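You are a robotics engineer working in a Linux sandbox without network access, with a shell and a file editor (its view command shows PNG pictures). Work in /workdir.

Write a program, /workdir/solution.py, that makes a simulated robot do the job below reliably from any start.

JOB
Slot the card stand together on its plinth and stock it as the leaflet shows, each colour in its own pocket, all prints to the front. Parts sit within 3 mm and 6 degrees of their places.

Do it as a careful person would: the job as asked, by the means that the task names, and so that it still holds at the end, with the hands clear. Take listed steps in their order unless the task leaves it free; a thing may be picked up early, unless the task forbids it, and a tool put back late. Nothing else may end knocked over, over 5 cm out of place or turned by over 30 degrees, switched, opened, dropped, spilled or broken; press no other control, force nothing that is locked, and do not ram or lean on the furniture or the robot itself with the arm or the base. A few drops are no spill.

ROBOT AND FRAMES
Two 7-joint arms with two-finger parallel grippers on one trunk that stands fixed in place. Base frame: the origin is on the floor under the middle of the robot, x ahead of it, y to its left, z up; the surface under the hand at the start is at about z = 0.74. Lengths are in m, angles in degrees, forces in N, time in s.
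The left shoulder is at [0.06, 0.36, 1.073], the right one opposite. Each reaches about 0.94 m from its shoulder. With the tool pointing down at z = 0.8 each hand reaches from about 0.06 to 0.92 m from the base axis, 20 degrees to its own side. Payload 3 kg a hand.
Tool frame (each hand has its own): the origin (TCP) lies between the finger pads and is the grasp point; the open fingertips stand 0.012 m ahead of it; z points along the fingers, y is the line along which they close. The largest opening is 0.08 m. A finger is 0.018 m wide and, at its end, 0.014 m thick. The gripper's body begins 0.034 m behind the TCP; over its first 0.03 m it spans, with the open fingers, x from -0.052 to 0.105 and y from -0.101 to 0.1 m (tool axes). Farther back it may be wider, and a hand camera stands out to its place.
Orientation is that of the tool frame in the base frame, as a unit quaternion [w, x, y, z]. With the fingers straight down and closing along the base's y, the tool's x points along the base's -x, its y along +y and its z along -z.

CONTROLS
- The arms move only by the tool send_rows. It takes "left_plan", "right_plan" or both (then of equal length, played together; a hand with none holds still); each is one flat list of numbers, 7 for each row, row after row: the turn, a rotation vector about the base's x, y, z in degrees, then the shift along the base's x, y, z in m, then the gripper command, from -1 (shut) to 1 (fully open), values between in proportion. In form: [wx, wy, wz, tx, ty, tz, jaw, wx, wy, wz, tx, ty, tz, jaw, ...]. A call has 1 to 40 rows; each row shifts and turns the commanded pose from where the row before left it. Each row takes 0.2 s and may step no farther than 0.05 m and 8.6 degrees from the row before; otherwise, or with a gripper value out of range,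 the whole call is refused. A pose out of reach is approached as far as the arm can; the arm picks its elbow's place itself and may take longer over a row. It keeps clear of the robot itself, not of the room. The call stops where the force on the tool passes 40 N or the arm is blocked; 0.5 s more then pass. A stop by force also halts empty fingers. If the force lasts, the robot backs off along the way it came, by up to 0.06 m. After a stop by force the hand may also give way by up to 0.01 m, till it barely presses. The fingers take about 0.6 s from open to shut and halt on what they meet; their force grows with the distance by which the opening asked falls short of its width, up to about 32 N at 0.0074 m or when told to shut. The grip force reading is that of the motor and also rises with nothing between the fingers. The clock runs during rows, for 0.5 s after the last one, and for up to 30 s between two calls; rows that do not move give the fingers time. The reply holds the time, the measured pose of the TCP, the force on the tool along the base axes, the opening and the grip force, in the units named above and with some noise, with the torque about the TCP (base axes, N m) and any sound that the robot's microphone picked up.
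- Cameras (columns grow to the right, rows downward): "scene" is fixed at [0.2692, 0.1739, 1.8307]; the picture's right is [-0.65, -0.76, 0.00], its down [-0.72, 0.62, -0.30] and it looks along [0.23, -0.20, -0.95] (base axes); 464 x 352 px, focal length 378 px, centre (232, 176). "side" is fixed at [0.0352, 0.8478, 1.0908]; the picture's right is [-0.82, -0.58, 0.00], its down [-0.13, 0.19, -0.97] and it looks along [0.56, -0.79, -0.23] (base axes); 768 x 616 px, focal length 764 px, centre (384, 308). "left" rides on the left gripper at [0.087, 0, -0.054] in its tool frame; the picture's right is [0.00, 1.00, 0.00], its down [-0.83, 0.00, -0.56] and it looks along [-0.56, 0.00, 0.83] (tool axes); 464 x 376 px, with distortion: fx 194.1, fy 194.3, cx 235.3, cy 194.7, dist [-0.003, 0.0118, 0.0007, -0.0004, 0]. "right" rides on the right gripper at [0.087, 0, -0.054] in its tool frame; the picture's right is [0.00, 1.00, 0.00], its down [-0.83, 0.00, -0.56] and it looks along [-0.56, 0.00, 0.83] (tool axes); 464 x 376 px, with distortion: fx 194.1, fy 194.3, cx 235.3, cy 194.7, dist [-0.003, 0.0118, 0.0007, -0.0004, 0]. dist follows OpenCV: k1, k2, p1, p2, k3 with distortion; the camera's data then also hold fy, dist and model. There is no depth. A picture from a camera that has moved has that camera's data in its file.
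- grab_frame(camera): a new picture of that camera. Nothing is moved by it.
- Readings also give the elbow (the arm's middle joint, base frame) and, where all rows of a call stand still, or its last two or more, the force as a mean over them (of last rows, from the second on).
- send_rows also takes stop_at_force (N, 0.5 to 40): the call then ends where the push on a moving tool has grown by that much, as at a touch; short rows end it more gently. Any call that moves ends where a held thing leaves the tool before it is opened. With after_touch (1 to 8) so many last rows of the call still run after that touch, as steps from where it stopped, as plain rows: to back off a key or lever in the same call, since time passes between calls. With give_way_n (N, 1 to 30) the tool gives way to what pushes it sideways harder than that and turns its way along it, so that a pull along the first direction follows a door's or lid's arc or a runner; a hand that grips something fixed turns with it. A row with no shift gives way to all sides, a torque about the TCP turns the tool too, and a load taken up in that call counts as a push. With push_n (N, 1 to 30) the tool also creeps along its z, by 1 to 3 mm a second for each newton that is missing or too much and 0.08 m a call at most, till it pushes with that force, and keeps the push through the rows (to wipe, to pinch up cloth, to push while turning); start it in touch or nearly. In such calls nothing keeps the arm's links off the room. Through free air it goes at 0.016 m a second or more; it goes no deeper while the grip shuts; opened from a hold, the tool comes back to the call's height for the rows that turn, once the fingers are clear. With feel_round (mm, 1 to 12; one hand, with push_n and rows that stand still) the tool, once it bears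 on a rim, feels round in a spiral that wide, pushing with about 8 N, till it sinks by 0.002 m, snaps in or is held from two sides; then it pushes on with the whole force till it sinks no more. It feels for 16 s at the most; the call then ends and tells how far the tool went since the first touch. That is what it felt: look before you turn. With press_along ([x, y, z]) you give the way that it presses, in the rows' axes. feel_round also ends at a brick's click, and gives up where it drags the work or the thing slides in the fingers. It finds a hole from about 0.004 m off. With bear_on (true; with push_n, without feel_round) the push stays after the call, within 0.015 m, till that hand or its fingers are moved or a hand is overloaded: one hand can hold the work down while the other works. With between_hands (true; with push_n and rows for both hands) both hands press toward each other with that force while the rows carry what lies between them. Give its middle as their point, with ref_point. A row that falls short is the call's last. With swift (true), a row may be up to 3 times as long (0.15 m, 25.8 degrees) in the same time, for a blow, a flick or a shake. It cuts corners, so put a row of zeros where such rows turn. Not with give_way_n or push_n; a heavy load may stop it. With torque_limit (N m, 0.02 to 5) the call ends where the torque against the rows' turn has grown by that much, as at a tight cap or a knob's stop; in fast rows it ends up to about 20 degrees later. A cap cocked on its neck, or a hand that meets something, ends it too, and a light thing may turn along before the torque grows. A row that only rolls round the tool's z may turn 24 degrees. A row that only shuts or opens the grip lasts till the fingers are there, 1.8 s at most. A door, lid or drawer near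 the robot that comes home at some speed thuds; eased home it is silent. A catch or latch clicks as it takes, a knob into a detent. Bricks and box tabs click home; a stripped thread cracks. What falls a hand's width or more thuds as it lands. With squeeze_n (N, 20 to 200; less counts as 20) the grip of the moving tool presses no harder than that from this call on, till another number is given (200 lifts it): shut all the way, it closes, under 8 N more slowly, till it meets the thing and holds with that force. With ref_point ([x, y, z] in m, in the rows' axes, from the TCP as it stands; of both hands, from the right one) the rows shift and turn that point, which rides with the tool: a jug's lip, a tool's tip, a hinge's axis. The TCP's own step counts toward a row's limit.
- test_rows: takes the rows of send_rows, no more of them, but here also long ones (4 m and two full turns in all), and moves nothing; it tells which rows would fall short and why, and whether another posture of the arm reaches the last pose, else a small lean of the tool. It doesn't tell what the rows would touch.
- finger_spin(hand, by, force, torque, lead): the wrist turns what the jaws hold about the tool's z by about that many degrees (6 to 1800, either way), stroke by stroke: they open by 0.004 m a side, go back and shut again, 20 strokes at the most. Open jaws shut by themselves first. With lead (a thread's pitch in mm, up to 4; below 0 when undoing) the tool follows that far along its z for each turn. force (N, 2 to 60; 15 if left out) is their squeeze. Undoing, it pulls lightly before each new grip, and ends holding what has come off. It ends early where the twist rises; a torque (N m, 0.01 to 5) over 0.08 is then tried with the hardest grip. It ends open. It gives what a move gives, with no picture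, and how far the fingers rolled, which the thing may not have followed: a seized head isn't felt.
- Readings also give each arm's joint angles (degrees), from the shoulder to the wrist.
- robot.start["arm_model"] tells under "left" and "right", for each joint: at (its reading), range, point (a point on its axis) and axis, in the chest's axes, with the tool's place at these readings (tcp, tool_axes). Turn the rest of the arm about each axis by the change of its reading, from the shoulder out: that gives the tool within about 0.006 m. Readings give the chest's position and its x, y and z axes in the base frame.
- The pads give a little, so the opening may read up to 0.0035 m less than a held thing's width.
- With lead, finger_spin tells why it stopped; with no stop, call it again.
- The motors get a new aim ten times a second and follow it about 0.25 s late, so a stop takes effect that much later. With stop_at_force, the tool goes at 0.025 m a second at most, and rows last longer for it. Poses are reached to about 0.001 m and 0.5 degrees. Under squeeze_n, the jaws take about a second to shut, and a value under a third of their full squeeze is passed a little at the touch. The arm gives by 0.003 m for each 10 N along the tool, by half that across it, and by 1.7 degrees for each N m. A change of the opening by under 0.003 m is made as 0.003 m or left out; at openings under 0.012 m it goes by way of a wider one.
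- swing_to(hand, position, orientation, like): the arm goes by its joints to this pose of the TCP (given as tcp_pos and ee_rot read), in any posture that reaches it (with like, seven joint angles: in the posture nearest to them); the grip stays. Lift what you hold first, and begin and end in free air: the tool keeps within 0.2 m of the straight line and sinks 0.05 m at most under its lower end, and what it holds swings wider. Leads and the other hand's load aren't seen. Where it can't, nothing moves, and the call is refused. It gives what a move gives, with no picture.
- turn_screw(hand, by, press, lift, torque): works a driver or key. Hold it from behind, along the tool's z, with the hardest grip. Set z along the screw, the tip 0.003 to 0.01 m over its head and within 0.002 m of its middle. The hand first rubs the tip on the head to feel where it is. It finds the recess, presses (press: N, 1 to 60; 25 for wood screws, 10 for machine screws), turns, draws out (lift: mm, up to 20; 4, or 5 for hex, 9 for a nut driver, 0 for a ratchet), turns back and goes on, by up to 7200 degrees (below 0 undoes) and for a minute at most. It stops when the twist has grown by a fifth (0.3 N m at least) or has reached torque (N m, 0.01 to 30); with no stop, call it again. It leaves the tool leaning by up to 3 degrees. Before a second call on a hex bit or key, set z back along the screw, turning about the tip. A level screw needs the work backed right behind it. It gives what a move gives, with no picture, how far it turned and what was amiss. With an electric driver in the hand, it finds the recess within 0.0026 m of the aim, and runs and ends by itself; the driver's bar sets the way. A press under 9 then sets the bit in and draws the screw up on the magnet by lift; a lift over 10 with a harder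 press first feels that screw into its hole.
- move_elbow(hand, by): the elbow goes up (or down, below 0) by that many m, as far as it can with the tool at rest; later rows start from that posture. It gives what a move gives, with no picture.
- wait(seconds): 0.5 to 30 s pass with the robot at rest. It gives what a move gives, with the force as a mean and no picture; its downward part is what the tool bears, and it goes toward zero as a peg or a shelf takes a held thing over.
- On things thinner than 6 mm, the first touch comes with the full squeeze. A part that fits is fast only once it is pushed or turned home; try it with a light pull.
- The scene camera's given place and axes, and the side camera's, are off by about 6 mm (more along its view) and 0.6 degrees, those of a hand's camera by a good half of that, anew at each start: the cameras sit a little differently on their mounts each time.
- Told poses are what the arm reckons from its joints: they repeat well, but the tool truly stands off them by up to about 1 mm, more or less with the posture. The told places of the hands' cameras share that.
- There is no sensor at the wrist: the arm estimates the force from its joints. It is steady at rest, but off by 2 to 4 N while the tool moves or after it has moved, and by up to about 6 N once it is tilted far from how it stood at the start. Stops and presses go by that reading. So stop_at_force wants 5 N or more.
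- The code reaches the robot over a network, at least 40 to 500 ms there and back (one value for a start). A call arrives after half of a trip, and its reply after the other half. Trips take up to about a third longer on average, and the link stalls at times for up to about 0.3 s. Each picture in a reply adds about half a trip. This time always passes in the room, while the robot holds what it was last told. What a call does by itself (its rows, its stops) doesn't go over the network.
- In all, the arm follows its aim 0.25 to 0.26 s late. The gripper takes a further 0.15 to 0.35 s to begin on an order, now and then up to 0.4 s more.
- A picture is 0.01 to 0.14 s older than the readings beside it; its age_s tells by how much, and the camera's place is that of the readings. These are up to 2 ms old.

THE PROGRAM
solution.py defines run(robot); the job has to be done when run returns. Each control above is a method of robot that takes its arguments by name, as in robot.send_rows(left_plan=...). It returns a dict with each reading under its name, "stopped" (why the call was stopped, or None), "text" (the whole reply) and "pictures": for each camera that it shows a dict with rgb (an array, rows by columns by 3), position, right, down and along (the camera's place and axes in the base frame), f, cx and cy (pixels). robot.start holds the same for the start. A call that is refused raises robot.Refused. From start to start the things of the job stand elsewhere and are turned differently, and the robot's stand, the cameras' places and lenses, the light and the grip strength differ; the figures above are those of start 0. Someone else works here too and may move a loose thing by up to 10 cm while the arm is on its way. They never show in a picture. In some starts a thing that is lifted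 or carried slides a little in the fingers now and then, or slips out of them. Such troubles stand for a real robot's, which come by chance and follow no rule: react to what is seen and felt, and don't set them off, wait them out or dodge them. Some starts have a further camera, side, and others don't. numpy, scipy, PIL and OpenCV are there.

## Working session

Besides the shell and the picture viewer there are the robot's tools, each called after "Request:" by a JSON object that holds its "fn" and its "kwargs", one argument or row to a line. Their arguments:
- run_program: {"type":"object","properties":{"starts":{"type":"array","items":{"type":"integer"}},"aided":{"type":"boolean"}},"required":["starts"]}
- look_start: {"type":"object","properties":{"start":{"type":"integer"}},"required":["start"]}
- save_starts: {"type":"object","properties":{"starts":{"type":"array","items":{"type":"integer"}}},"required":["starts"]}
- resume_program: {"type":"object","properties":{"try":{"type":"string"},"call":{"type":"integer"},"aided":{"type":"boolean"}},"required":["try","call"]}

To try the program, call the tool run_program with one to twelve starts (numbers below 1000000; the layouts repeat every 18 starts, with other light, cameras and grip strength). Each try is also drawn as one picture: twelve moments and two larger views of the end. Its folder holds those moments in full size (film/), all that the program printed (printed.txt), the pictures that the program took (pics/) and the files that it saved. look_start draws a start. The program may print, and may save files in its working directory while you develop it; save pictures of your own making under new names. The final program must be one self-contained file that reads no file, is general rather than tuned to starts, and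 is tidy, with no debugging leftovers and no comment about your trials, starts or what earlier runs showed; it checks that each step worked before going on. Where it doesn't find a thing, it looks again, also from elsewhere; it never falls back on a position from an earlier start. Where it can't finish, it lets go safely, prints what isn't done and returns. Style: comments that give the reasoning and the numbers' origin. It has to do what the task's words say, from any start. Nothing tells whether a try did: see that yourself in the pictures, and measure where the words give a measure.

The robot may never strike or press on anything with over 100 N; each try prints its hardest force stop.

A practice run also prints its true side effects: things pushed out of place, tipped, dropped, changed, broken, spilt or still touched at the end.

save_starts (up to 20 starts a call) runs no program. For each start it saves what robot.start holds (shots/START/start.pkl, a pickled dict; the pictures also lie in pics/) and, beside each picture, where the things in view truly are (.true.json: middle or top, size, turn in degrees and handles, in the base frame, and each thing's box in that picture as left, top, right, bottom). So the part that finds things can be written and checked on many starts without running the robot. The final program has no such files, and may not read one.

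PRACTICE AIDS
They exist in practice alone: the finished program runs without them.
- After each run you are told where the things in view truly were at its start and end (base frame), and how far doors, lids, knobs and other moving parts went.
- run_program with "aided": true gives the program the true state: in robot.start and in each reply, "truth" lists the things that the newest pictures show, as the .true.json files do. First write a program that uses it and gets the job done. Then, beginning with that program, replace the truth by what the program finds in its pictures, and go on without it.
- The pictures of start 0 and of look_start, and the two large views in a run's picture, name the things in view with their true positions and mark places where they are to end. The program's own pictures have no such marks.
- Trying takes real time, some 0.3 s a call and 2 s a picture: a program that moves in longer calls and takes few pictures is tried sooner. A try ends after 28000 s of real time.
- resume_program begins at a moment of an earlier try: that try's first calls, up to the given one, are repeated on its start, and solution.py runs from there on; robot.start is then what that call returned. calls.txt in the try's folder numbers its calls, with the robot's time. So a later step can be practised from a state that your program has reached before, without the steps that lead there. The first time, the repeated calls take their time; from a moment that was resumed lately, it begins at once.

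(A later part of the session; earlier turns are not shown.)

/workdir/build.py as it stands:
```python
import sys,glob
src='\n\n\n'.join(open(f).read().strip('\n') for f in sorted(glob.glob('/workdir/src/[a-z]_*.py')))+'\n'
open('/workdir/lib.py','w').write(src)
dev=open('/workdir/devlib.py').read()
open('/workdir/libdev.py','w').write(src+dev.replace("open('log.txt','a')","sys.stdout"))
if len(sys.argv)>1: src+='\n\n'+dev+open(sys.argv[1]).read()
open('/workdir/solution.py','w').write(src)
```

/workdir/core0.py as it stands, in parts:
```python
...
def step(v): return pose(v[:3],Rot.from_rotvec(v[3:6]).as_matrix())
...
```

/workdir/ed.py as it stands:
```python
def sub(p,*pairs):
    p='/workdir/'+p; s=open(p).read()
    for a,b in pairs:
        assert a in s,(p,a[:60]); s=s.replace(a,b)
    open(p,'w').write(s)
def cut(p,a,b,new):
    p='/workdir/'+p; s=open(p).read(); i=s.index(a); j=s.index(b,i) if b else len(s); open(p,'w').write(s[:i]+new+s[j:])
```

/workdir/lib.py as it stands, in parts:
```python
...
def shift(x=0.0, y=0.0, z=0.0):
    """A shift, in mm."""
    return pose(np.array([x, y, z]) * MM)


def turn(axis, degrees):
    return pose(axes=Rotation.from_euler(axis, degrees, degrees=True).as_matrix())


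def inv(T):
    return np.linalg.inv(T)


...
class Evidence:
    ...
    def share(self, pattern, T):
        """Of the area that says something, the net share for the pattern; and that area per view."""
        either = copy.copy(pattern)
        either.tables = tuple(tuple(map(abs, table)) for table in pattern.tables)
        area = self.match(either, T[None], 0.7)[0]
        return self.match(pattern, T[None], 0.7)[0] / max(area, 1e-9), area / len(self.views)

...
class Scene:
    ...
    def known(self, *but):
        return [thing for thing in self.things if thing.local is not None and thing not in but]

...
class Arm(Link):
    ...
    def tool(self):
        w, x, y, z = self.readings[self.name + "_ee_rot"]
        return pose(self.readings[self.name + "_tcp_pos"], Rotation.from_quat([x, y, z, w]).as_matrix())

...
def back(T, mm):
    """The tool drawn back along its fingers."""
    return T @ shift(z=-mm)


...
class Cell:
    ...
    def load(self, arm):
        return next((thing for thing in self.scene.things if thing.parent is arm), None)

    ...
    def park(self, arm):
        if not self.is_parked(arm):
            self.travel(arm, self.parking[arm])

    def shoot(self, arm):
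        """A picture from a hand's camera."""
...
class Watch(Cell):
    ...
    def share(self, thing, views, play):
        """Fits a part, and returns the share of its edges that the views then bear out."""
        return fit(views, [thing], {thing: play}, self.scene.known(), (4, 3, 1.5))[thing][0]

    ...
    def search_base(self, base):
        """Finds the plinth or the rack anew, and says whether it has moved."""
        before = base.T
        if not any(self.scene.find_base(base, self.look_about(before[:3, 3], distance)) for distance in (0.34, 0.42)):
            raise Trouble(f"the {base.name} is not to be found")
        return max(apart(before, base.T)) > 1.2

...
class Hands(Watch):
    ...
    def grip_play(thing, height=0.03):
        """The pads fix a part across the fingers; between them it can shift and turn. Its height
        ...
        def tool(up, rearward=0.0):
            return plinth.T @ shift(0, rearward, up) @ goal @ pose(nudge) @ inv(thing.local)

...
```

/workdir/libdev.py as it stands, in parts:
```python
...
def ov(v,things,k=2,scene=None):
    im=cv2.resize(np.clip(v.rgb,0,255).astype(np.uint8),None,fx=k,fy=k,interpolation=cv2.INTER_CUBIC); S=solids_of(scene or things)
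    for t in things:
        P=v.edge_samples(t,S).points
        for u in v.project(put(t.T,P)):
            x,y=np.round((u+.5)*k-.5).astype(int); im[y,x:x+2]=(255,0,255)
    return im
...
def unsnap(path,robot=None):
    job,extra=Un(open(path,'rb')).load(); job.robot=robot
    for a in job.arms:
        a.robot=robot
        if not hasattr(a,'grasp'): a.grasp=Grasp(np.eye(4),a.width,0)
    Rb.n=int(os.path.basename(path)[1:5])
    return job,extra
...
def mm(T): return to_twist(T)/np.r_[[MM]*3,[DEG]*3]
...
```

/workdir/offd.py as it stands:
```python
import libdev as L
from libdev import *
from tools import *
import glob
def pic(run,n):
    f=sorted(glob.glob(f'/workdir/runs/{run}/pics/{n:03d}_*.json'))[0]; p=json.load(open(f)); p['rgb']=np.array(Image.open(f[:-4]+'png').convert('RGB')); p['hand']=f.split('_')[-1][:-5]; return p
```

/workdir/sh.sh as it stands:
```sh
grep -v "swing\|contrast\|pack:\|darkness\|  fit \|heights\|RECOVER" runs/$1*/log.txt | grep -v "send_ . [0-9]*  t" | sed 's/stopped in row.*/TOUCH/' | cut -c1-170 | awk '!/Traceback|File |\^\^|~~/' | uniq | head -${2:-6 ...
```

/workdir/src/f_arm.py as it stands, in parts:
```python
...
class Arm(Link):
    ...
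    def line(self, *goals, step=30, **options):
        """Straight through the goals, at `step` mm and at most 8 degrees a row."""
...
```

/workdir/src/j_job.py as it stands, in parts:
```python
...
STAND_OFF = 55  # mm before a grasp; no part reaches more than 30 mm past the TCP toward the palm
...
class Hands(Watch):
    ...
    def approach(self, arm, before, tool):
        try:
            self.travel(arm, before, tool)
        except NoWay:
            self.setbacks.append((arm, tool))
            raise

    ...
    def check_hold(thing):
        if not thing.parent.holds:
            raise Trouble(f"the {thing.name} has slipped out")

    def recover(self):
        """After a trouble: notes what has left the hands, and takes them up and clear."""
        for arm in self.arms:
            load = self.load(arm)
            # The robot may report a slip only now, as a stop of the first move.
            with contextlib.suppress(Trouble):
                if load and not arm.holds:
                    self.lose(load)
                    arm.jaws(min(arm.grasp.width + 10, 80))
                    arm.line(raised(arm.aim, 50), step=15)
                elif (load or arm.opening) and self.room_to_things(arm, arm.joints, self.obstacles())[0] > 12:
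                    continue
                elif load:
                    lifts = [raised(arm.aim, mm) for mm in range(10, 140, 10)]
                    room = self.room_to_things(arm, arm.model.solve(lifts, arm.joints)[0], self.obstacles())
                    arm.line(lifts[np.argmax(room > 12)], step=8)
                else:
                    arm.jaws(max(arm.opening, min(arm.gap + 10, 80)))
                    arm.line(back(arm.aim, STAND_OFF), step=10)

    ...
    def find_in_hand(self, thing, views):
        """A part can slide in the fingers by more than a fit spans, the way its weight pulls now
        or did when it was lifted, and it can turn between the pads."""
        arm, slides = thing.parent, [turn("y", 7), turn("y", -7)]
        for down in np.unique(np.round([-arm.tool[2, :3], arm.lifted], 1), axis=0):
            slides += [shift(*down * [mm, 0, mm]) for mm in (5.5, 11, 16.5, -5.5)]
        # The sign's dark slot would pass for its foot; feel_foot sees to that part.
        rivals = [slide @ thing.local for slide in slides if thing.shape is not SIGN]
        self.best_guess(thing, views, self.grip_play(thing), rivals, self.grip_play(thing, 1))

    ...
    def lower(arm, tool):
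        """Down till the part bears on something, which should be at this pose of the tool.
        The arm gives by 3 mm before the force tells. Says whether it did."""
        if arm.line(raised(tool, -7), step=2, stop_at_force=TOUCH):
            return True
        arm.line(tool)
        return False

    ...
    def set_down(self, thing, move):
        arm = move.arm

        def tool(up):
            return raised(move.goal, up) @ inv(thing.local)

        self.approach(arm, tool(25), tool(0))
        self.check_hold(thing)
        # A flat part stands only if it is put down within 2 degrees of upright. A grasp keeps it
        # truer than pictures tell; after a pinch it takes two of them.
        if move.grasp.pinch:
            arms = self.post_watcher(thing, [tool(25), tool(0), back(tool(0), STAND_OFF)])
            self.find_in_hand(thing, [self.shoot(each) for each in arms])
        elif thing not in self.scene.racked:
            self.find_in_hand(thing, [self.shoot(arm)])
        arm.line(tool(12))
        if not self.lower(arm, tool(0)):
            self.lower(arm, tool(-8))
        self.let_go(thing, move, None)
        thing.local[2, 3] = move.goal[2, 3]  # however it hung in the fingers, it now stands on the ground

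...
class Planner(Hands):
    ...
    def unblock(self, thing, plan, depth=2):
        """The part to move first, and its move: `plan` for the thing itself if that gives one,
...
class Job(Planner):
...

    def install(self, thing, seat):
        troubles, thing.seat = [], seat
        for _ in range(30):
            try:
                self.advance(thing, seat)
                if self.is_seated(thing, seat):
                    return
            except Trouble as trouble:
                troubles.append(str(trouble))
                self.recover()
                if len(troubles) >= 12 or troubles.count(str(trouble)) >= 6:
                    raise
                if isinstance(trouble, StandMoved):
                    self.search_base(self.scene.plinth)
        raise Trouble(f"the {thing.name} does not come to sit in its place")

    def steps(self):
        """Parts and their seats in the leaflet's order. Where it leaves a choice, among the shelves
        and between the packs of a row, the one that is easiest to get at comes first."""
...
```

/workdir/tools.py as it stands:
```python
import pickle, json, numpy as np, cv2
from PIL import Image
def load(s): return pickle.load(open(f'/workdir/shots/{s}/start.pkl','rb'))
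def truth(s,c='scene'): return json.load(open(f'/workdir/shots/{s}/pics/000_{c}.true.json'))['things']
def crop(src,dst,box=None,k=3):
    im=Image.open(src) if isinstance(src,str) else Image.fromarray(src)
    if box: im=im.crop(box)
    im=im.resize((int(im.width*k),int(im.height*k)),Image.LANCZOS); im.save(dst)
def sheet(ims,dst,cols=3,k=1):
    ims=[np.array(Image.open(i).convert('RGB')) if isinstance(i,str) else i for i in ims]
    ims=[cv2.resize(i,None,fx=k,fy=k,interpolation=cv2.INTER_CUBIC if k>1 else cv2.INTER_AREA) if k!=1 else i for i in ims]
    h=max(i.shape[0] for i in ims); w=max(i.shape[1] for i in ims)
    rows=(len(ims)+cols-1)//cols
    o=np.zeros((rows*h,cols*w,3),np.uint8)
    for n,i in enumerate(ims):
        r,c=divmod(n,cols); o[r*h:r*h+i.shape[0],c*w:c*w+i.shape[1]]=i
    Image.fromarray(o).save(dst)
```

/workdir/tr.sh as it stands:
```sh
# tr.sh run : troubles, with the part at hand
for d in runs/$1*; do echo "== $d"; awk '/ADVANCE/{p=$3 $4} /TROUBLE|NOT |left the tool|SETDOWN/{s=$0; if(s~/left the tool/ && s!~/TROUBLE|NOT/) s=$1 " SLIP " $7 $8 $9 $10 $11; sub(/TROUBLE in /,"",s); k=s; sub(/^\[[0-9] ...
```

```bash
cd /workdir; sed -n 296,412p src/j_job.py
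```

```text
        thing.attach(base)
        move.arm.line(back(move.arm.aim, STAND_OFF), step=15)


# ---------------------------------------------------------------- planning the moves

# In the plinth's frame: what the finished stand takes up, and where the hands work at it.
STAND_SPACE = boxes_mm([[-104, 104, -92, 92, 1, 200]])
WORK_SPACE = boxes_mm([[-150, 150, -270, 110, -16, 200]])
MID_AIR = TABLE + 0.3  # a board held here clears the finished stand and the leaflet


class Planner(Hands):
    """Works out which arm is to move which part, by which grasp, and where to."""

    def rate(self, arm, tools, widths, obstacles, plays):
        """For tool poses round a part: a cost (infinite if the hand cannot come, open and lift there)
        and the best opening, which exceeds the part's width by one of the `plays`."""
        costs, openings = np.full(len(tools), np.inf), np.zeros(len(tools))
        steep = -tools[:, 2, 2] > STEEP
        for width, play in itertools.product(np.unique(widths), plays):
            opening, some = min(width + play, 80), np.nonzero(steep & (widths == width))[0]
            room = np.full(len(some), 40.0)
            for gap, stage in ((opening, tools), (width, tools), (opening, back(tools, 18)),
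                               (opening, back(tools, 45)), (opening, raised(tools, 30))):
                if len(some):
                    room = np.minimum(room, obstacles.clearance(hand_boxes(gap), stage[some], 0.012) / MM)
                    some, room = some[room > 1], room[room > 1]
            cost = 3 / room + 3 / (opening - width)
            better = cost < costs[some]
            costs[some[better]], openings[some[better]] = cost[better], opening
        some = np.nonzero(costs < np.inf)[0]
        if len(some):
            postures, reach = arm.model.solve(tools[some])
            balls, radii = arm.model.balls(postures)
            free = (obstacles.to_points(balls).min(2) - radii).min(1) > 0.01
            # Rows go well only near the usual posture: on the arm's own side, the elbow up.
            across = -arm.model.side * tools[some, 1, 3]
            odd = 8 * np.maximum(across - 0.15, 0) + np.maximum(abs(postures[:, 2]) / DEG - 25, 0) / 15
            for stage in (back(tools[some], STAND_OFF), raised(tools[some], 100)):
                postures, there = arm.model.solve(stage, postures)
                reach = np.minimum(reach, there)
                if (across > 0.1).any():
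                    free &= self.room_between(arm, postures, self.parked[self.other(arm)]) > 10
            effort = 6 / np.maximum(reach, 3) + 1.5 * (1 + tools[some, 2, 2]) + odd
            costs[some] += np.where(free & (reach > 3), effort, np.inf)
        for tool in (tool for which, tool in self.setbacks if which is arm):
            costs += 4 * np.exp(-np.linalg.norm((tools - tool)[:, :3] * [3, 3, 3, 30], axis=(1, 2)))
        return costs, openings

    def moves(self, arm, thing, start, goals, obstacles):
        """The moves of a part from `start` to one of the goals in one grasp, the best first.
        Without a start, the arm has the part in its hand."""
        if start is None:
            grasps = [arm.grasp._replace(T=inv(thing.local), cost=0)] if thing.parent is arm else []
        else:
            # Upright, a flat part is pinched only in order to lay it down.
            toppled = min(start[2, 2], goals[0][2, 2]) < 0.95
            grasps = grasps_for(thing.shape) + pinches_for(thing.shape) * int(toppled)
        holds = np.array([g.T for g in grasps]).reshape(-1, 4, 4)
        widths = np.array([g.width + g.spare for g in grasps])
        goals = np.asarray(goals)
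        suits = (-(goals[:, None, 2, :3] * holds[:, :3, 2]).sum(2) > STEEP).any(0)
        costs, openings = np.where(suits, [g.cost for g in grasps], np.inf), np.zeros(len(grasps))
        if start is not None:
            more, openings[suits] = self.rate(arm, start @ holds[suits], widths[suits], obstacles, (18, 10, 6))
            costs[suits] += more
        best = [i for i in np.argsort(costs)[:max(3000 // len(goals), 24)] if costs[i] < np.inf]
        if not best:
            return []
        pairs = np.array(list(itertools.product(best, range(len(goals)))))
        more, releases = self.rate(arm, goals[pairs[:, 1]] @ holds[pairs[:, 0]], widths[pairs[:, 0]], obstacles, (10, 6))
        total = costs[pairs[:, 0]] + more
        return [Move(total[k], arm, grasps[pairs[k, 0]], goals[pairs[k, 1]], openings[pairs[k, 0]], releases[k])
                for k in np.argsort(total)[:200] if total[k] < np.inf]

    def options(self, thing, start, goals, obstacles):
        """For each goal that one grasp can reach, the best move of either arm; the best first."""
        best = {}
        for move in sorted((m for arm in self.arms for m in self.moves(arm, thing, start, goals, obstacles)),
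                           key=lambda move: move.cost):
            best.setdefault(move.goal.tobytes(), move)
        return list(best.values())

    def spots(self, thing):
        """Places with much room round them, on the tray or on the table between the things."""
        scene = self.scene
        bases = [base for base in (scene.tray, scene.rack, scene.plinth) if base.local is not None]
        hull = cv2.convexHull(np.float32(np.concatenate([put(b.T, b.shape.corners)[:, :2] for b in bases])))
        places = np.array([[x, y, TABLE + 0.01] for x, y in grid(Scene.REGION, 0.015).reshape(-1, 2)
                           if cv2.pointPolygonTest(hull, (x, y), True) > 0.03])
        room = np.minimum(solids_of(scene.known(thing, scene.tray)).to_points(places).min(1),
                          Solids([(WORK_SPACE, scene.plinth.T)]).to_points(places).min(1) + 0.04)
        inside = self.on_tray(places)
        places[:, 2] = TABLE + TRAY.high[2] * (inside > 0)
        score = np.where(abs(inside) > 0.03, np.minimum(room, 0.15) + 0.3 * np.minimum(abs(inside), 0.07), 0)
        chosen = []
        while len(chosen) < 4 and score.max() > 0.06:
            chosen.append(places[score.argmax()])
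            score[np.linalg.norm(places - chosen[-1], axis=1) < 0.09] = 0
        return chosen

    def on_tray(self, points):
        """How far inside the tray's edge the points lie."""
        return np.min(TRAY.high[:2] - abs(put(inv(self.scene.tray.T), points)[..., :2]), -1)

    def rest_poses(self, thing, turns):
        """Poses for a part to be left in, level and clear of everything."""
        obstacles, poses = self.obstacles(thing, self.scene.tray), []
        for spot, rest, yaw in itertools.product(self.spots(thing), resting(thing.shape, *turns), range(0, 360, 30)):
            T = pose(spot) @ turn("z", yaw + heading(self.scene.tray.T)) @ rest
            inside = self.on_tray(put(T, thing.shape.corners))
            level = inside.min() > 0 if spot[2] > TABLE else inside.max() < -0.01
            if level and obstacles.clearance(thing.shape.hull, raised(T, 12))[0] > 10 * MM:
                poses.append(T)
        return poses
```

```bash
cd /workdir; cat > t69.py <<'E'
from offd import *
L.note=lambda *a:None
J,_=unsnap('runs/036_start69/s0351_rec.pkl'); S=J.scene
class R:
    def grab_frame(s,camera): return {'pictures':{camera:pic('036_start69',{'right':392,'left':393}[camera])}}
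J.robot=R()
V=[J.shoot(J.right),J.shoot(J.left)]
t=J.load(J.right); l0=inv(J.right.grasp.T); print(mm(inv(l0)@t.local))
arm=J.right
import time
for down in np.unique(np.round([-arm.tool[2, :3], arm.lifted], 1), axis=0):
  print(down)
  for m in (0,5.5,11,16.5):
    for a in (0,7,-7,14,-14):
        t.local=shift(*down*[m,0,m])@turn('y',a)@l0; t0=time.time()
        s=J.share(t,V,J.grip_play(t,1)); print(m,a,round(s,2),mm(t.local@inv(l0)),round(time.time()-t0,2))
E
python t69.py
```

```text
[-0.71  0.05  0.   -0.25  0.03  0.19]
[ 0.4 -0.   0.9]
0 0 0.43 [-0.03 -0.67  0.24 -0.14  0.02 -0.18] 0.3
0 7 0.47 [-2.36 -0.58  0.65  0.02 10.63 -0.14] 0.29
0 -7 0.38 [ 2.86 -0.64  0.38  0.39 -8.73  0.08] 0.3
0 14 0.41 [-1.99 -0.52 -0.41 -0.07 15.33 -0.09] 0.3
0 -14 0.3 [ -0.47  -0.64   0.6   -0.06 -13.58   0.12] 0.29
5.5 0 0.43 [ 1.65 -0.73  4.89 -0.08  0.45 -0.07] 0.3
5.5 7 0.33 [ 2.38 -0.65  4.3  -0.2   5.98 -0.28] 0.3
5.5 -7 0.37 [-0.2  -0.5   4.28 -0.13 -6.75 -0.12] 0.3
5.5 14 0.29 [ 2.07 -0.62  5.25 -0.44 14.39 -0.21] 0.3
5.5 -14 0.44 [  0.61  -0.44   6.52   0.22 -12.31  -0.04] 0.3
11 0 0.39 [ 4.9  -0.62 10.44  0.01 -1.02 -0.13] 0.29
11 7 0.4 [ 5.69 -0.61 10.43 -0.1   5.76 -0.13] 0.28
11 -7 0.37 [ 6.32 -0.54  9.72  0.04 -9.86 -0.04] 0.29
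11 14 0.48 [ 3.22 -0.5  10.76  0.09 15.79 -0.31] 0.29
11 -14 0.41 [  3.46  -0.59   9.99   0.06 -11.06   0.14] 0.28
16.5 0 0.51 [ 6.84 -0.72 15.37 -0.14 -1.23 -0.07] 0.28
16.5 7 0.45 [ 6.38 -0.69 14.84  0.02  7.57 -0.04] 0.29
16.5 -7 0.45 [ 6.76 -0.53 15.4  -0.08 -6.56  0.01] 0.28
16.5 14 0.43 [ 6.33 -0.73 14.91 -0.17 12.36 -0.03] 0.28
16.5 -14 0.43 [  6.67  -0.74  14.85  -0.04 -14.8    0.13] 0.28
```

```bash
cd /workdir; cat >> t69.py <<'E'
E
python - <<'E'
import re
s=open('/workdir/t69.py').read()
s=s[:s.index('for down')]+'''
res=[]
for x in range(-12,19,6):
  for z in (8,14,20,26):
    for a in (0,8,-8,16,-16):
        t.local=shift(x,0,z)@turn('y',a)@l0
        s=J.share(t,V,J.grip_play(t,2.5)); res.append((s,x,z,a,t.local))
res.sort(key=lambda r:-r[0])
for r in res[:10]: print(r[:4],mm(r[4]@inv(l0)),mm(inv(l0)@r[4]))
t.local=res[0][4]
cv2.imwrite('v/a.png',np.hstack([ov(v,[t],2,S.known()) for v in V])[...,::-1])
'''
open('/workdir/t69.py','w').write(s)
E
python t69.py
```

```text
[-0.71  0.05  0.   -0.25  0.03  0.19]
(np.float64(0.8839285714285714), 12, 20, -8) [ 7.5  -0.52 20.12  0.27  0.29  0.01] [ -0.72  -0.34 -21.46   0.29   0.24  -0.11]
(np.float64(0.8594470046082949), 6, 20, 0) [ 7.13 -0.53 20.18  0.26  0.85  0.03] [ -0.72  -0.23 -21.37   0.85   0.22  -0.13]
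(np.float64(0.8511627906976744), 6, 20, 8) [ 7.15 -0.52 19.71  0.13  1.1  -0.01] [ -0.62   0.16 -20.94   1.1    0.13  -0.04]
(np.float64(0.8229665071770335), 0, 26, 16) [ 6.62 -0.51 19.98  0.15  1.9  -0.02] [ -0.63   0.24 -20.98   1.9    0.14  -0.04]
(np.float64(0.711217183770883), 6, 26, 0) [ 5.88 -0.79 23.33 -0.07  0.14 -0.06] [ -0.75  -3.17 -23.83   0.14  -0.05   0.08]
(np.float64(0.6737967914438503), 0, 26, 8) [ 5.52 -0.74 22.22 -0.65  1.96 -0.28] [ -0.34  -1.56 -22.64   1.96  -0.49   0.5 ]
(np.float64(0.65625), 12, 14, -8) [11.78 -0.59 17.34  0.03 -7.02 -0.11] [ -0.64  -1.43 -20.13  -7.02   0.06   0.09]
(np.float64(0.6467991169977925), 18, 20, -16) [12.79 -0.57 18.81 -0.05 -9.83 -0.12] [ -0.56  -3.38 -21.53  -9.83  -0.     0.13]
(np.float64(0.6158798283261803), 18, 14, -16) [ 15.75  -0.54  15.34   0.08 -12.48  -0.13] [ -0.63  -1.51 -18.99 -12.48   0.12   0.09]
(np.float64(0.606951871657754), 6, 26, 8) [ 8.89 -0.86 23.36 -0.03  1.6  -0.17] [ -0.9    0.83 -24.97   1.6    0.04   0.16]
```

View /workdir/v/a.png

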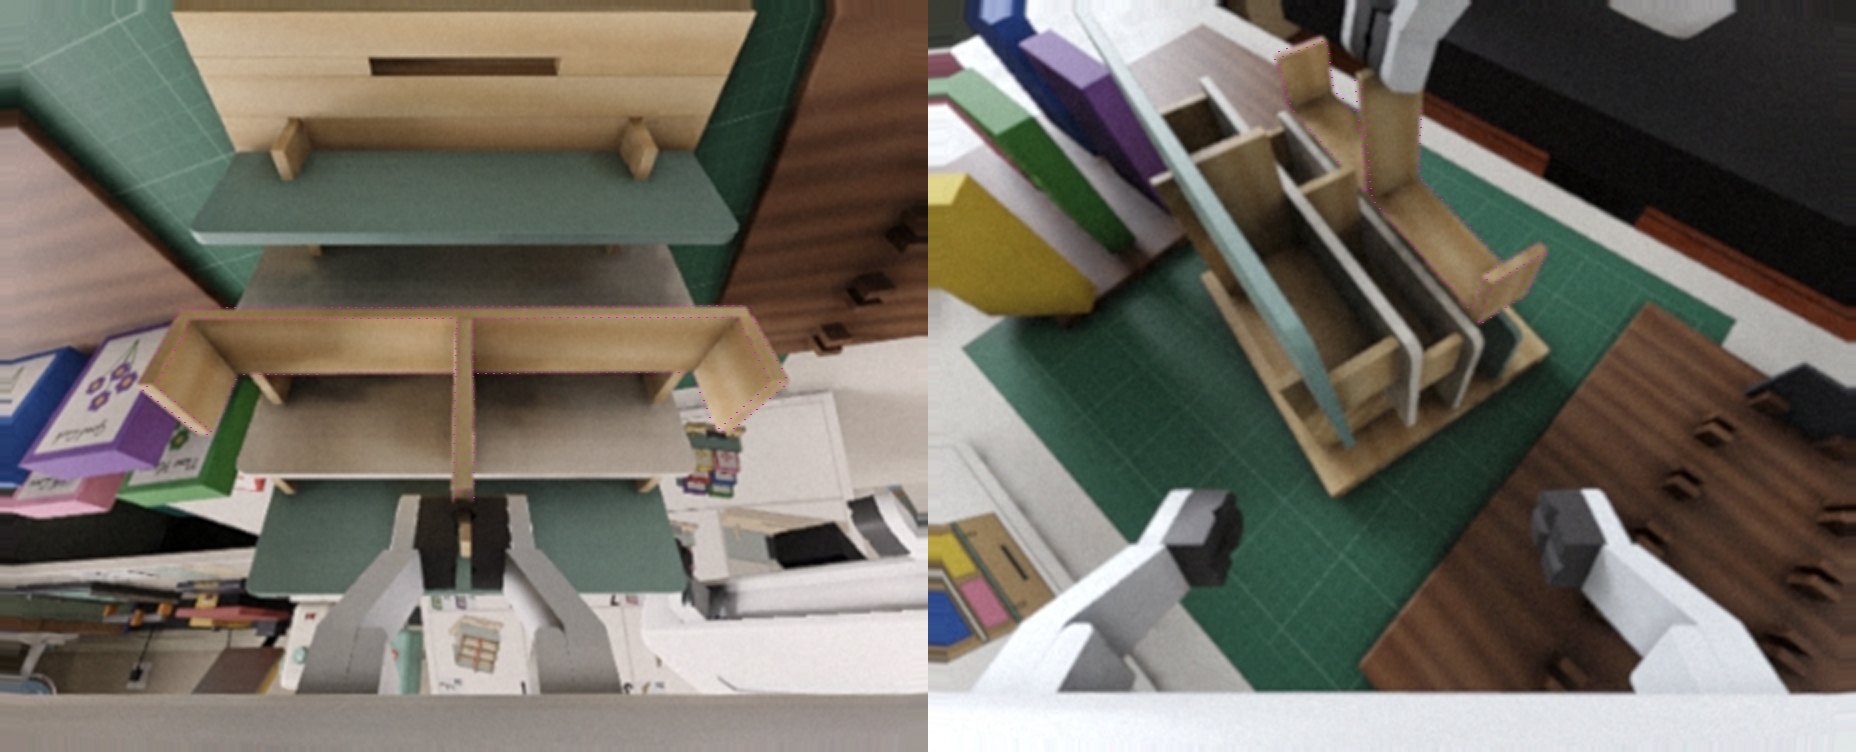

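```bash
cd /workdir; cat > e17.py <<'E'
from ed import sub
sub('src/j_job.py',
('''        """A part can slide in the fingers by more than a fit spans, the way its weight pulls now
        or did when it was lifted, and it can turn between the pads."""''',
'''        """A part can turn between the pads, and slide by more than a fit spans: as far as the
        fingers reach over it, the way its weight pulls now or did when it was lifted."""'''),
('for mm in (5.5, 11, 16.5, -5.5)]','for mm in (5.5, 11, 16.5, 21, 25, 29, -5.5)]'),
('''        self.approach(arm, tool(25), tool(0))
        self.check_hold(thing)''','''        self.approach(arm, tool(35), tool(0))
        self.check_hold(thing)'''),
('[tool(25), tool(0), back(tool(0), STAND_OFF)]','[tool(35), tool(0), back(tool(0), STAND_OFF)]'),
('''        arm.line(tool(12))
        if not self.lower(arm, tool(0)):''','''        arm.line(tool(30))
        if not self.lower(arm, tool(0)):'''),
('''                troubles.append(str(trouble))
                self.recover()
                if len(troubles) >= 12 or troubles.count(str(trouble)) >= 6:
                    raise
                if isinstance(trouble, StandMoved):
                    self.search_base(self.scene.plinth)
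''','''                troubles.append(str(trouble))
                repeats = troubles.count(str(trouble))
                self.recover()
                if len(troubles) >= 12 or repeats >= 6:
                    raise
                if isinstance(trouble, StandMoved):
                    self.search_base(self.scene.plinth)
                elif repeats % 2 == 0:  # the way the part is held may be to blame
                    self.attempt(self.put_away)
'''),
('''    def install(self, thing, seat):''','''    def put_away(self):
        for load in filter(None, map(self.load, self.arms)):
            self.set_down(*self.unblock(load, functools.partial(self.aside, load)))

    def attempt(self, step, *arguments):
        """Tries a step up to three times; there is nothing more to be done if it keeps failing."""
        for _ in range(3):
            try:
                return step(*arguments)
            except Trouble:
                self.recover()

    def install(self, thing, seat):'''),
('''        for arm in self.arms:
            for _ in range(3):
                try:
                    load = self.load(arm)
                    if load:
                        self.set_down(*self.unblock(load, functools.partial(self.aside, load)))
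                    self.park(arm)
                    break
                except Trouble:
                    self.recover()
''','''        self.attempt(self.put_away)
        for arm in self.arms:
            self.attempt(self.park, arm)
'''))
E
python e17.py; cat src/f_arm.py; cat x8.py rs.py
```

```text
# ---------------------------------------------------------------- moving one arm

class Trouble(Exception):
    """A step did not work out; the text says how."""


class NoWay(Trouble):
    """An arm cannot get somewhere; it has touched nothing in trying."""


class Arm(Link):
    """Keeps the commanded pose of one hand, since rows are steps from that pose."""

    parent = None

    def __init__(self, robot, name, readings):
        self.robot, self.name, self.readings = robot, name, readings
        chest = pose(readings["chest position"], np.array(readings["chest axes"]).T)
        self.model = Kinematics(robot.start["arm_model"][name], chest)
        self.aim = self.tool
        self.opening = round(self.gap)  # asked, in mm
        self.grasp = None               # by which it took a part last
        self.lifted = np.zeros(3)       # where "down" was in the tool frame as it took that part
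        self.mount = Mount()

    @property
    def tool(self):
        w, x, y, z = self.readings[self.name + "_ee_rot"]
        return pose(self.readings[self.name + "_tcp_pos"], Rotation.from_quat([x, y, z, w]).as_matrix())

    local = tool

    @property
    def joints(self):
        return np.array(self.readings[self.name + "_joint angles"]) * DEG

    @property
    def gap(self):
        return self.readings[self.name + "_finger_gap"] / MM

    @property
    def holds(self):
        """The pads give, so the opening reads up to 3.5 mm less than the part's width."""
        return -3.5 < self.gap - self.grasp.width < 2

    def rows(self, poses, **options):
        """One row for each pose. Returns whether a touch that was asked for ended them."""
        for first in range(0, len(poses), 40):
            plan, passed = [], [self.aim]
            for T in poses[first:first + 40]:
                # The robot rounds rows to four decimals; the aim follows the rounded steps.
                spin = Rotation.from_matrix(T[:3, :3] @ self.aim[:3, :3].T).as_rotvec(degrees=True).round(4)
                step = (T[:3, 3] - self.aim[:3, 3]).round(4)
                self.aim = pose(self.aim[:3, 3] + step,
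                                Rotation.from_rotvec(spin, degrees=True).as_matrix() @ self.aim[:3, :3])
                passed.append(self.aim)
                plan += [*spin, *step, min(self.opening / 40 - 1, 1)]
            reply = self.robot.send_rows(**{self.name + "_plan": [float(v) for v in plan]}, **options)
            self.readings.update(reply)
            why = reply["stopped"] or ""
            if "as much as was asked" in why:
                # After a touch the aim lies on the rows' line, after other stops at the tool.
                line = [between(A, B, s) for A, B in zip(passed, passed[1:]) for s in np.linspace(0, 1, 21)]
                self.aim = min(line, key=lambda T: np.hypot(*apart(T, self.tool))) if "line" in why else self.tool
                return True
            if why or any("out of reach" in key for key in reply):
                self.aim = self.tool
                raise self._trouble(why)
        return False

    def _trouble(self, why):
        return Trouble(why.split(";")[0]) if why else NoWay(f"the {self.name} hand cannot get there")

    def line(self, *goals, step=30, **options):
        """Straight through the goals, at `step` mm and at most 8 degrees a row."""
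        poses, here = [], self.aim
        for goal in goals:
            mm, degrees = apart(here, goal)
            count = int(max(mm / step, degrees / min(8, step))) + 1
            poses += [between(here, goal, (i + 1) / count) for i in range(count)]
            here = goal
        return self.rows(poses, **options)

    def jaws(self, opening, **options):
        self.opening = opening
        self.rows([self.aim], **options)

    def swing(self, goal, posture):
        """By the joints to a pose. Says whether the robot took that on."""
        x, y, z, w = Rotation.from_matrix(goal[:3, :3]).as_quat()
        try:
            reply = self.robot.swing_to(hand=self.name, position=goal[:3, 3].tolist(),
                                        orientation=[float(v) for v in (w, x, y, z)],
                                        like=(posture / DEG).tolist())
        except self.robot.Refused:
            return False
        self.readings.update(reply)
        self.aim = goal
        if reply["stopped"] or max(apart(goal, self.tool)) > 4:
            self.aim = self.tool
            raise self._trouble(reply["stopped"])
        return True
import json
def run(robot):
    M=json.load(open('/workdir/resume.json')); f=M[min(M,key=lambda t:abs(float(t)-robot.start['time_s']))]
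    rb=Rb(robot); J,_=unsnap(f,rb); J.readings.update(robot.start); S=J.scene; J.setbacks=[]
    for t in S.things:
        for k in('seat','last'): t.__dict__.setdefault(k,None)
    t=[t for t in S.things if tag(t)==f[:-4].split('_')[-1]][0]
    try: J.install(t,J.cur); note('DONE',t.name)
    except Exception as e: note(traceback.format_exc()); print('EXC',repr(e)[:100])
    snap(J,'after')
    J.stand_clear()
from offd import *
import sys,json
M=json.load(open('resume.json')) if os.path.exists('resume.json') else {}
for a in sys.argv[1:]:
    f=glob.glob(f'/workdir/runs/{a}*.pkl')[0]; J,_=unsnap(f); t=J.readings['time_s']; M[str(t)]=f
    print(f[14:],t,[l.strip() for l in open(os.path.dirname(f)+'/calls.txt') if f' {t} s' in l])
json.dump(M,open('resume.json','w'))
```

```bash
cd /workdir; bash tr.sh 036_start67 200 30; bash sh.sh 036_start67 400 | grep -n -B8 -A14 "fingers missed" | cut -c1-200
```

```text
== runs/036_start67
pinkpack [409] pick : the fingers missed the pink pack
yellowpack [478]   SETDOWN yellow pack [ 0.43 -0.13  0.76] [ 0. -1.  0.]
yellowpack [502]   SETDOWN yellow pack [ 0.43 -0.13  0.8 ] [0. 0. 1.]
112-[398] ADVANCE pink pack
113-[398]   inspect pink pack right
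114-[403]     writing pink pack 1 0.15
115-[403]     writing pink pack -1 -0.0
116-[403]   LABEL pink pack True 0 -0.0
117-[403]   pick pink pack right cost 6.1 w 76 open 80 at [  0. -13.  40.] dir [-0.    0.87 -0.5 ] lean [-0.37  0.35 -0.86]
118-[408]    send_ r 9 {'stop_at_force': 9} t 814.9 [ 627.1 -426.5  764.3] F [1.0, 0.8, 3.1] gap 80.0 
119-[409]    send_ r 1 {'squeeze_n': 20} t 819.3 [ 627.1 -426.4  764.3] F [1.1, 0.8, 3.0] gap 0.0 
120:[409] TROUBLE in pick : the fingers missed the pink pack
121-[411] ADVANCE pink pack
122-[411]   inspect pink pack right
123-[416]   SEARCH pink pack
124-[423]    FIND pink pack True (array([ 526.69, -431.04,  751.13]), array([-0.01, -1.  , -0.01]))
125-[427]     writing pink pack 1 0.11
126-[427]     writing pink pack -1 0.0
127-[427]   LABEL pink pack True 0 -0.0
128-[427]   pick pink pack right cost 6.4 w 76 open 80 at [  0. -13.  25.] dir [-0.    0.87 -0.5 ] lean [-0.36  0.35 -0.87]
129-[432]    send_ r 9 {'stop_at_force': 9} t 867.5 [ 545.7 -448.5  764.8] F [0.9, 0.4, 1.8] gap 80.0 
130-[433]    send_ r 1 {'squeeze_n': 20} t 869.3 [ 545.7 -448.4  764.7] F [1.1, 0.3, 2.5] gap 74.1 
131-[443]    REL pink pack [ 1.82 -0.51 80.26  0.02 -0.23 -0.84] eye [-150.49   39.33  229.32]
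132-[445]    send_ r 10 {'stop_at_force': 9} t 894.0 [476.9 110.4 899.2] F [0.6, -0.4, 3.9] gap 73.8 
133-[447]    REL pink pack [ 0.12 -1.49 37.11 -0.48 -0.67 -0.05] eye [-150.03   39.42  229.69]
134-[449]    send_ r 22 {'stop_at_force': 9} t 905.7 [478.5 111.2 862.3] F [-1.3, -0.9, 5.6] gap 73.8 TOUCH
```

```bash
cd /workdir; python build.py x8.py; python rs.py 036_start69/s0352_adv; cat chk.py
```

```text
036_start69/s0352_adv_shelf3.pkl 642.4 ['352 642.4 s send_rows']
# chk.py RUN 'start: plinth x y yaw  pink x y  yellow ... green' lines on stdin (mm) -> true vs measured pack errors
import sys,re,numpy as np
E=[]
for line in sys.stdin:
    n,*v=line.split(); v=np.array(v,float); p=v[:2]; P=v[3:].reshape(-1,2); a=np.radians(v[2]); R=np.array([[np.cos(a),-np.sin(a)],[np.sin(a),np.cos(a)]])
    e=(P-p)@R-np.array([[-44,-25],[44,-25],[-44,11],[44,11],[-44,47]])
    log=open(f'runs/{sys.argv[1]}_start{n}/log.txt').read(); out=[]
    for c,t in zip(('pink','yellow','blue','red','green'),e):
        m=np.array(re.findall(f'REL {c} pack \\[([^]]*)\\]',log)[-1].split(),float)[:2]; out.append('%4.1f,%4.1f(%4.1f,%4.1f)'%(*t,*m)); E.append([*t,*m])
    print(n,' '.join(out))
E=np.array(E); print('true sd',E[:,:2].std(0).round(2),'mean',E[:,:2].mean(0).round(2),'meas-true sd',(E[:,2:]-E[:,:2]).std(0).round(2),(E[:,2:]-E[:,:2]).mean(0).round(2))
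```

Request:
{"fn": "resume_program", "kwargs": {
  "try": "036_start69",
  "call": 352
}}

```text
start 69: the program ran to its end; ended at 688 s after 22 calls; force stops 0; side effects: none; picture: runs/037_start69/film.png
truly, at the start (base frame, m): card stand plinth middle [0.5, -0.017, 0.748], turned -106.0 degrees; price sign middle [0.38, 0.258, 0.77], turned -92.0 degrees; low cross board middle [0.425, 0.256, 0.777], turned -92.0 degrees; cross board middle [0.47, 0.254, 0.792], turned -92.0 degrees; cross board middle [0.515, 0.252, 0.792], turned -92.0 degrees; tall cross board middle [0.56, 0.25, 0.797], turned -92.0 degrees; stepped cheek middle [0.605, 0.248, 0.802], turned -92.0 degrees; stepped cheek middle [0.65, 0.246, 0.802], turned -92.0 degrees; pocket shelf middle [0.345, -0.31, 0.778], turned -90.0 degrees; pocket shelf middle [0.404, -0.31, 0.778], turned -90.0 degrees; pocket shelf middle [0.463, -0.31, 0.778], turned -90.0 degrees; note card pack middle [0.578, -0.366, 0.798], turned -90.0 degrees; note card pack middle [0.65, -0.219, 0.798], turned -47.0 degrees; note card pack middle [0.522, -0.366, 0.798], turned -90.0 degrees; note card pack middle [0.725, -0.383, 0.752], turned -127.0 degrees; note card pack middle [0.578, -0.254, 0.798], turned -90.0 degrees
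truly, at the end (base frame, m): card stand plinth middle [0.5, -0.018, 0.748], turned -106.0 degrees; price sign middle [0.38, 0.258, 0.77], turned -92.0 degrees; low cross board middle [0.459, -0.006, 0.787], turned -106.0 degrees; cross board middle [0.494, -0.016, 0.802], turned -106.0 degrees; cross board middle [0.528, -0.026, 0.832], turned -106.0 degrees; tall cross board middle [0.563, -0.036, 0.867], turned -106.0 degrees; stepped cheek middle [0.492, -0.088, 0.799], turned -16.0 degrees; stepped cheek middle [0.53, 0.046, 0.799], turned -16.0 degrees; pocket shelf middle [0.476, -0.011, 0.812], turned 74.0 degrees; pocket shelf middle [0.545, -0.03, 0.872], turned 74.0 degrees; pocket shelf middle [0.512, -0.02, 0.842], turned -106.0 degrees; note card pack middle [0.578, -0.366, 0.798], turned -90.0 degrees; note card pack middle [0.65, -0.219, 0.798], turned -46.0 degrees; note card pack middle [0.522, -0.366, 0.798], turned -90.0 degrees; note card pack middle [0.725, -0.383, 0.752], turned -127.0 degrees; note card pack middle [0.578, -0.254, 0.798], turned -90.0 degrees
```

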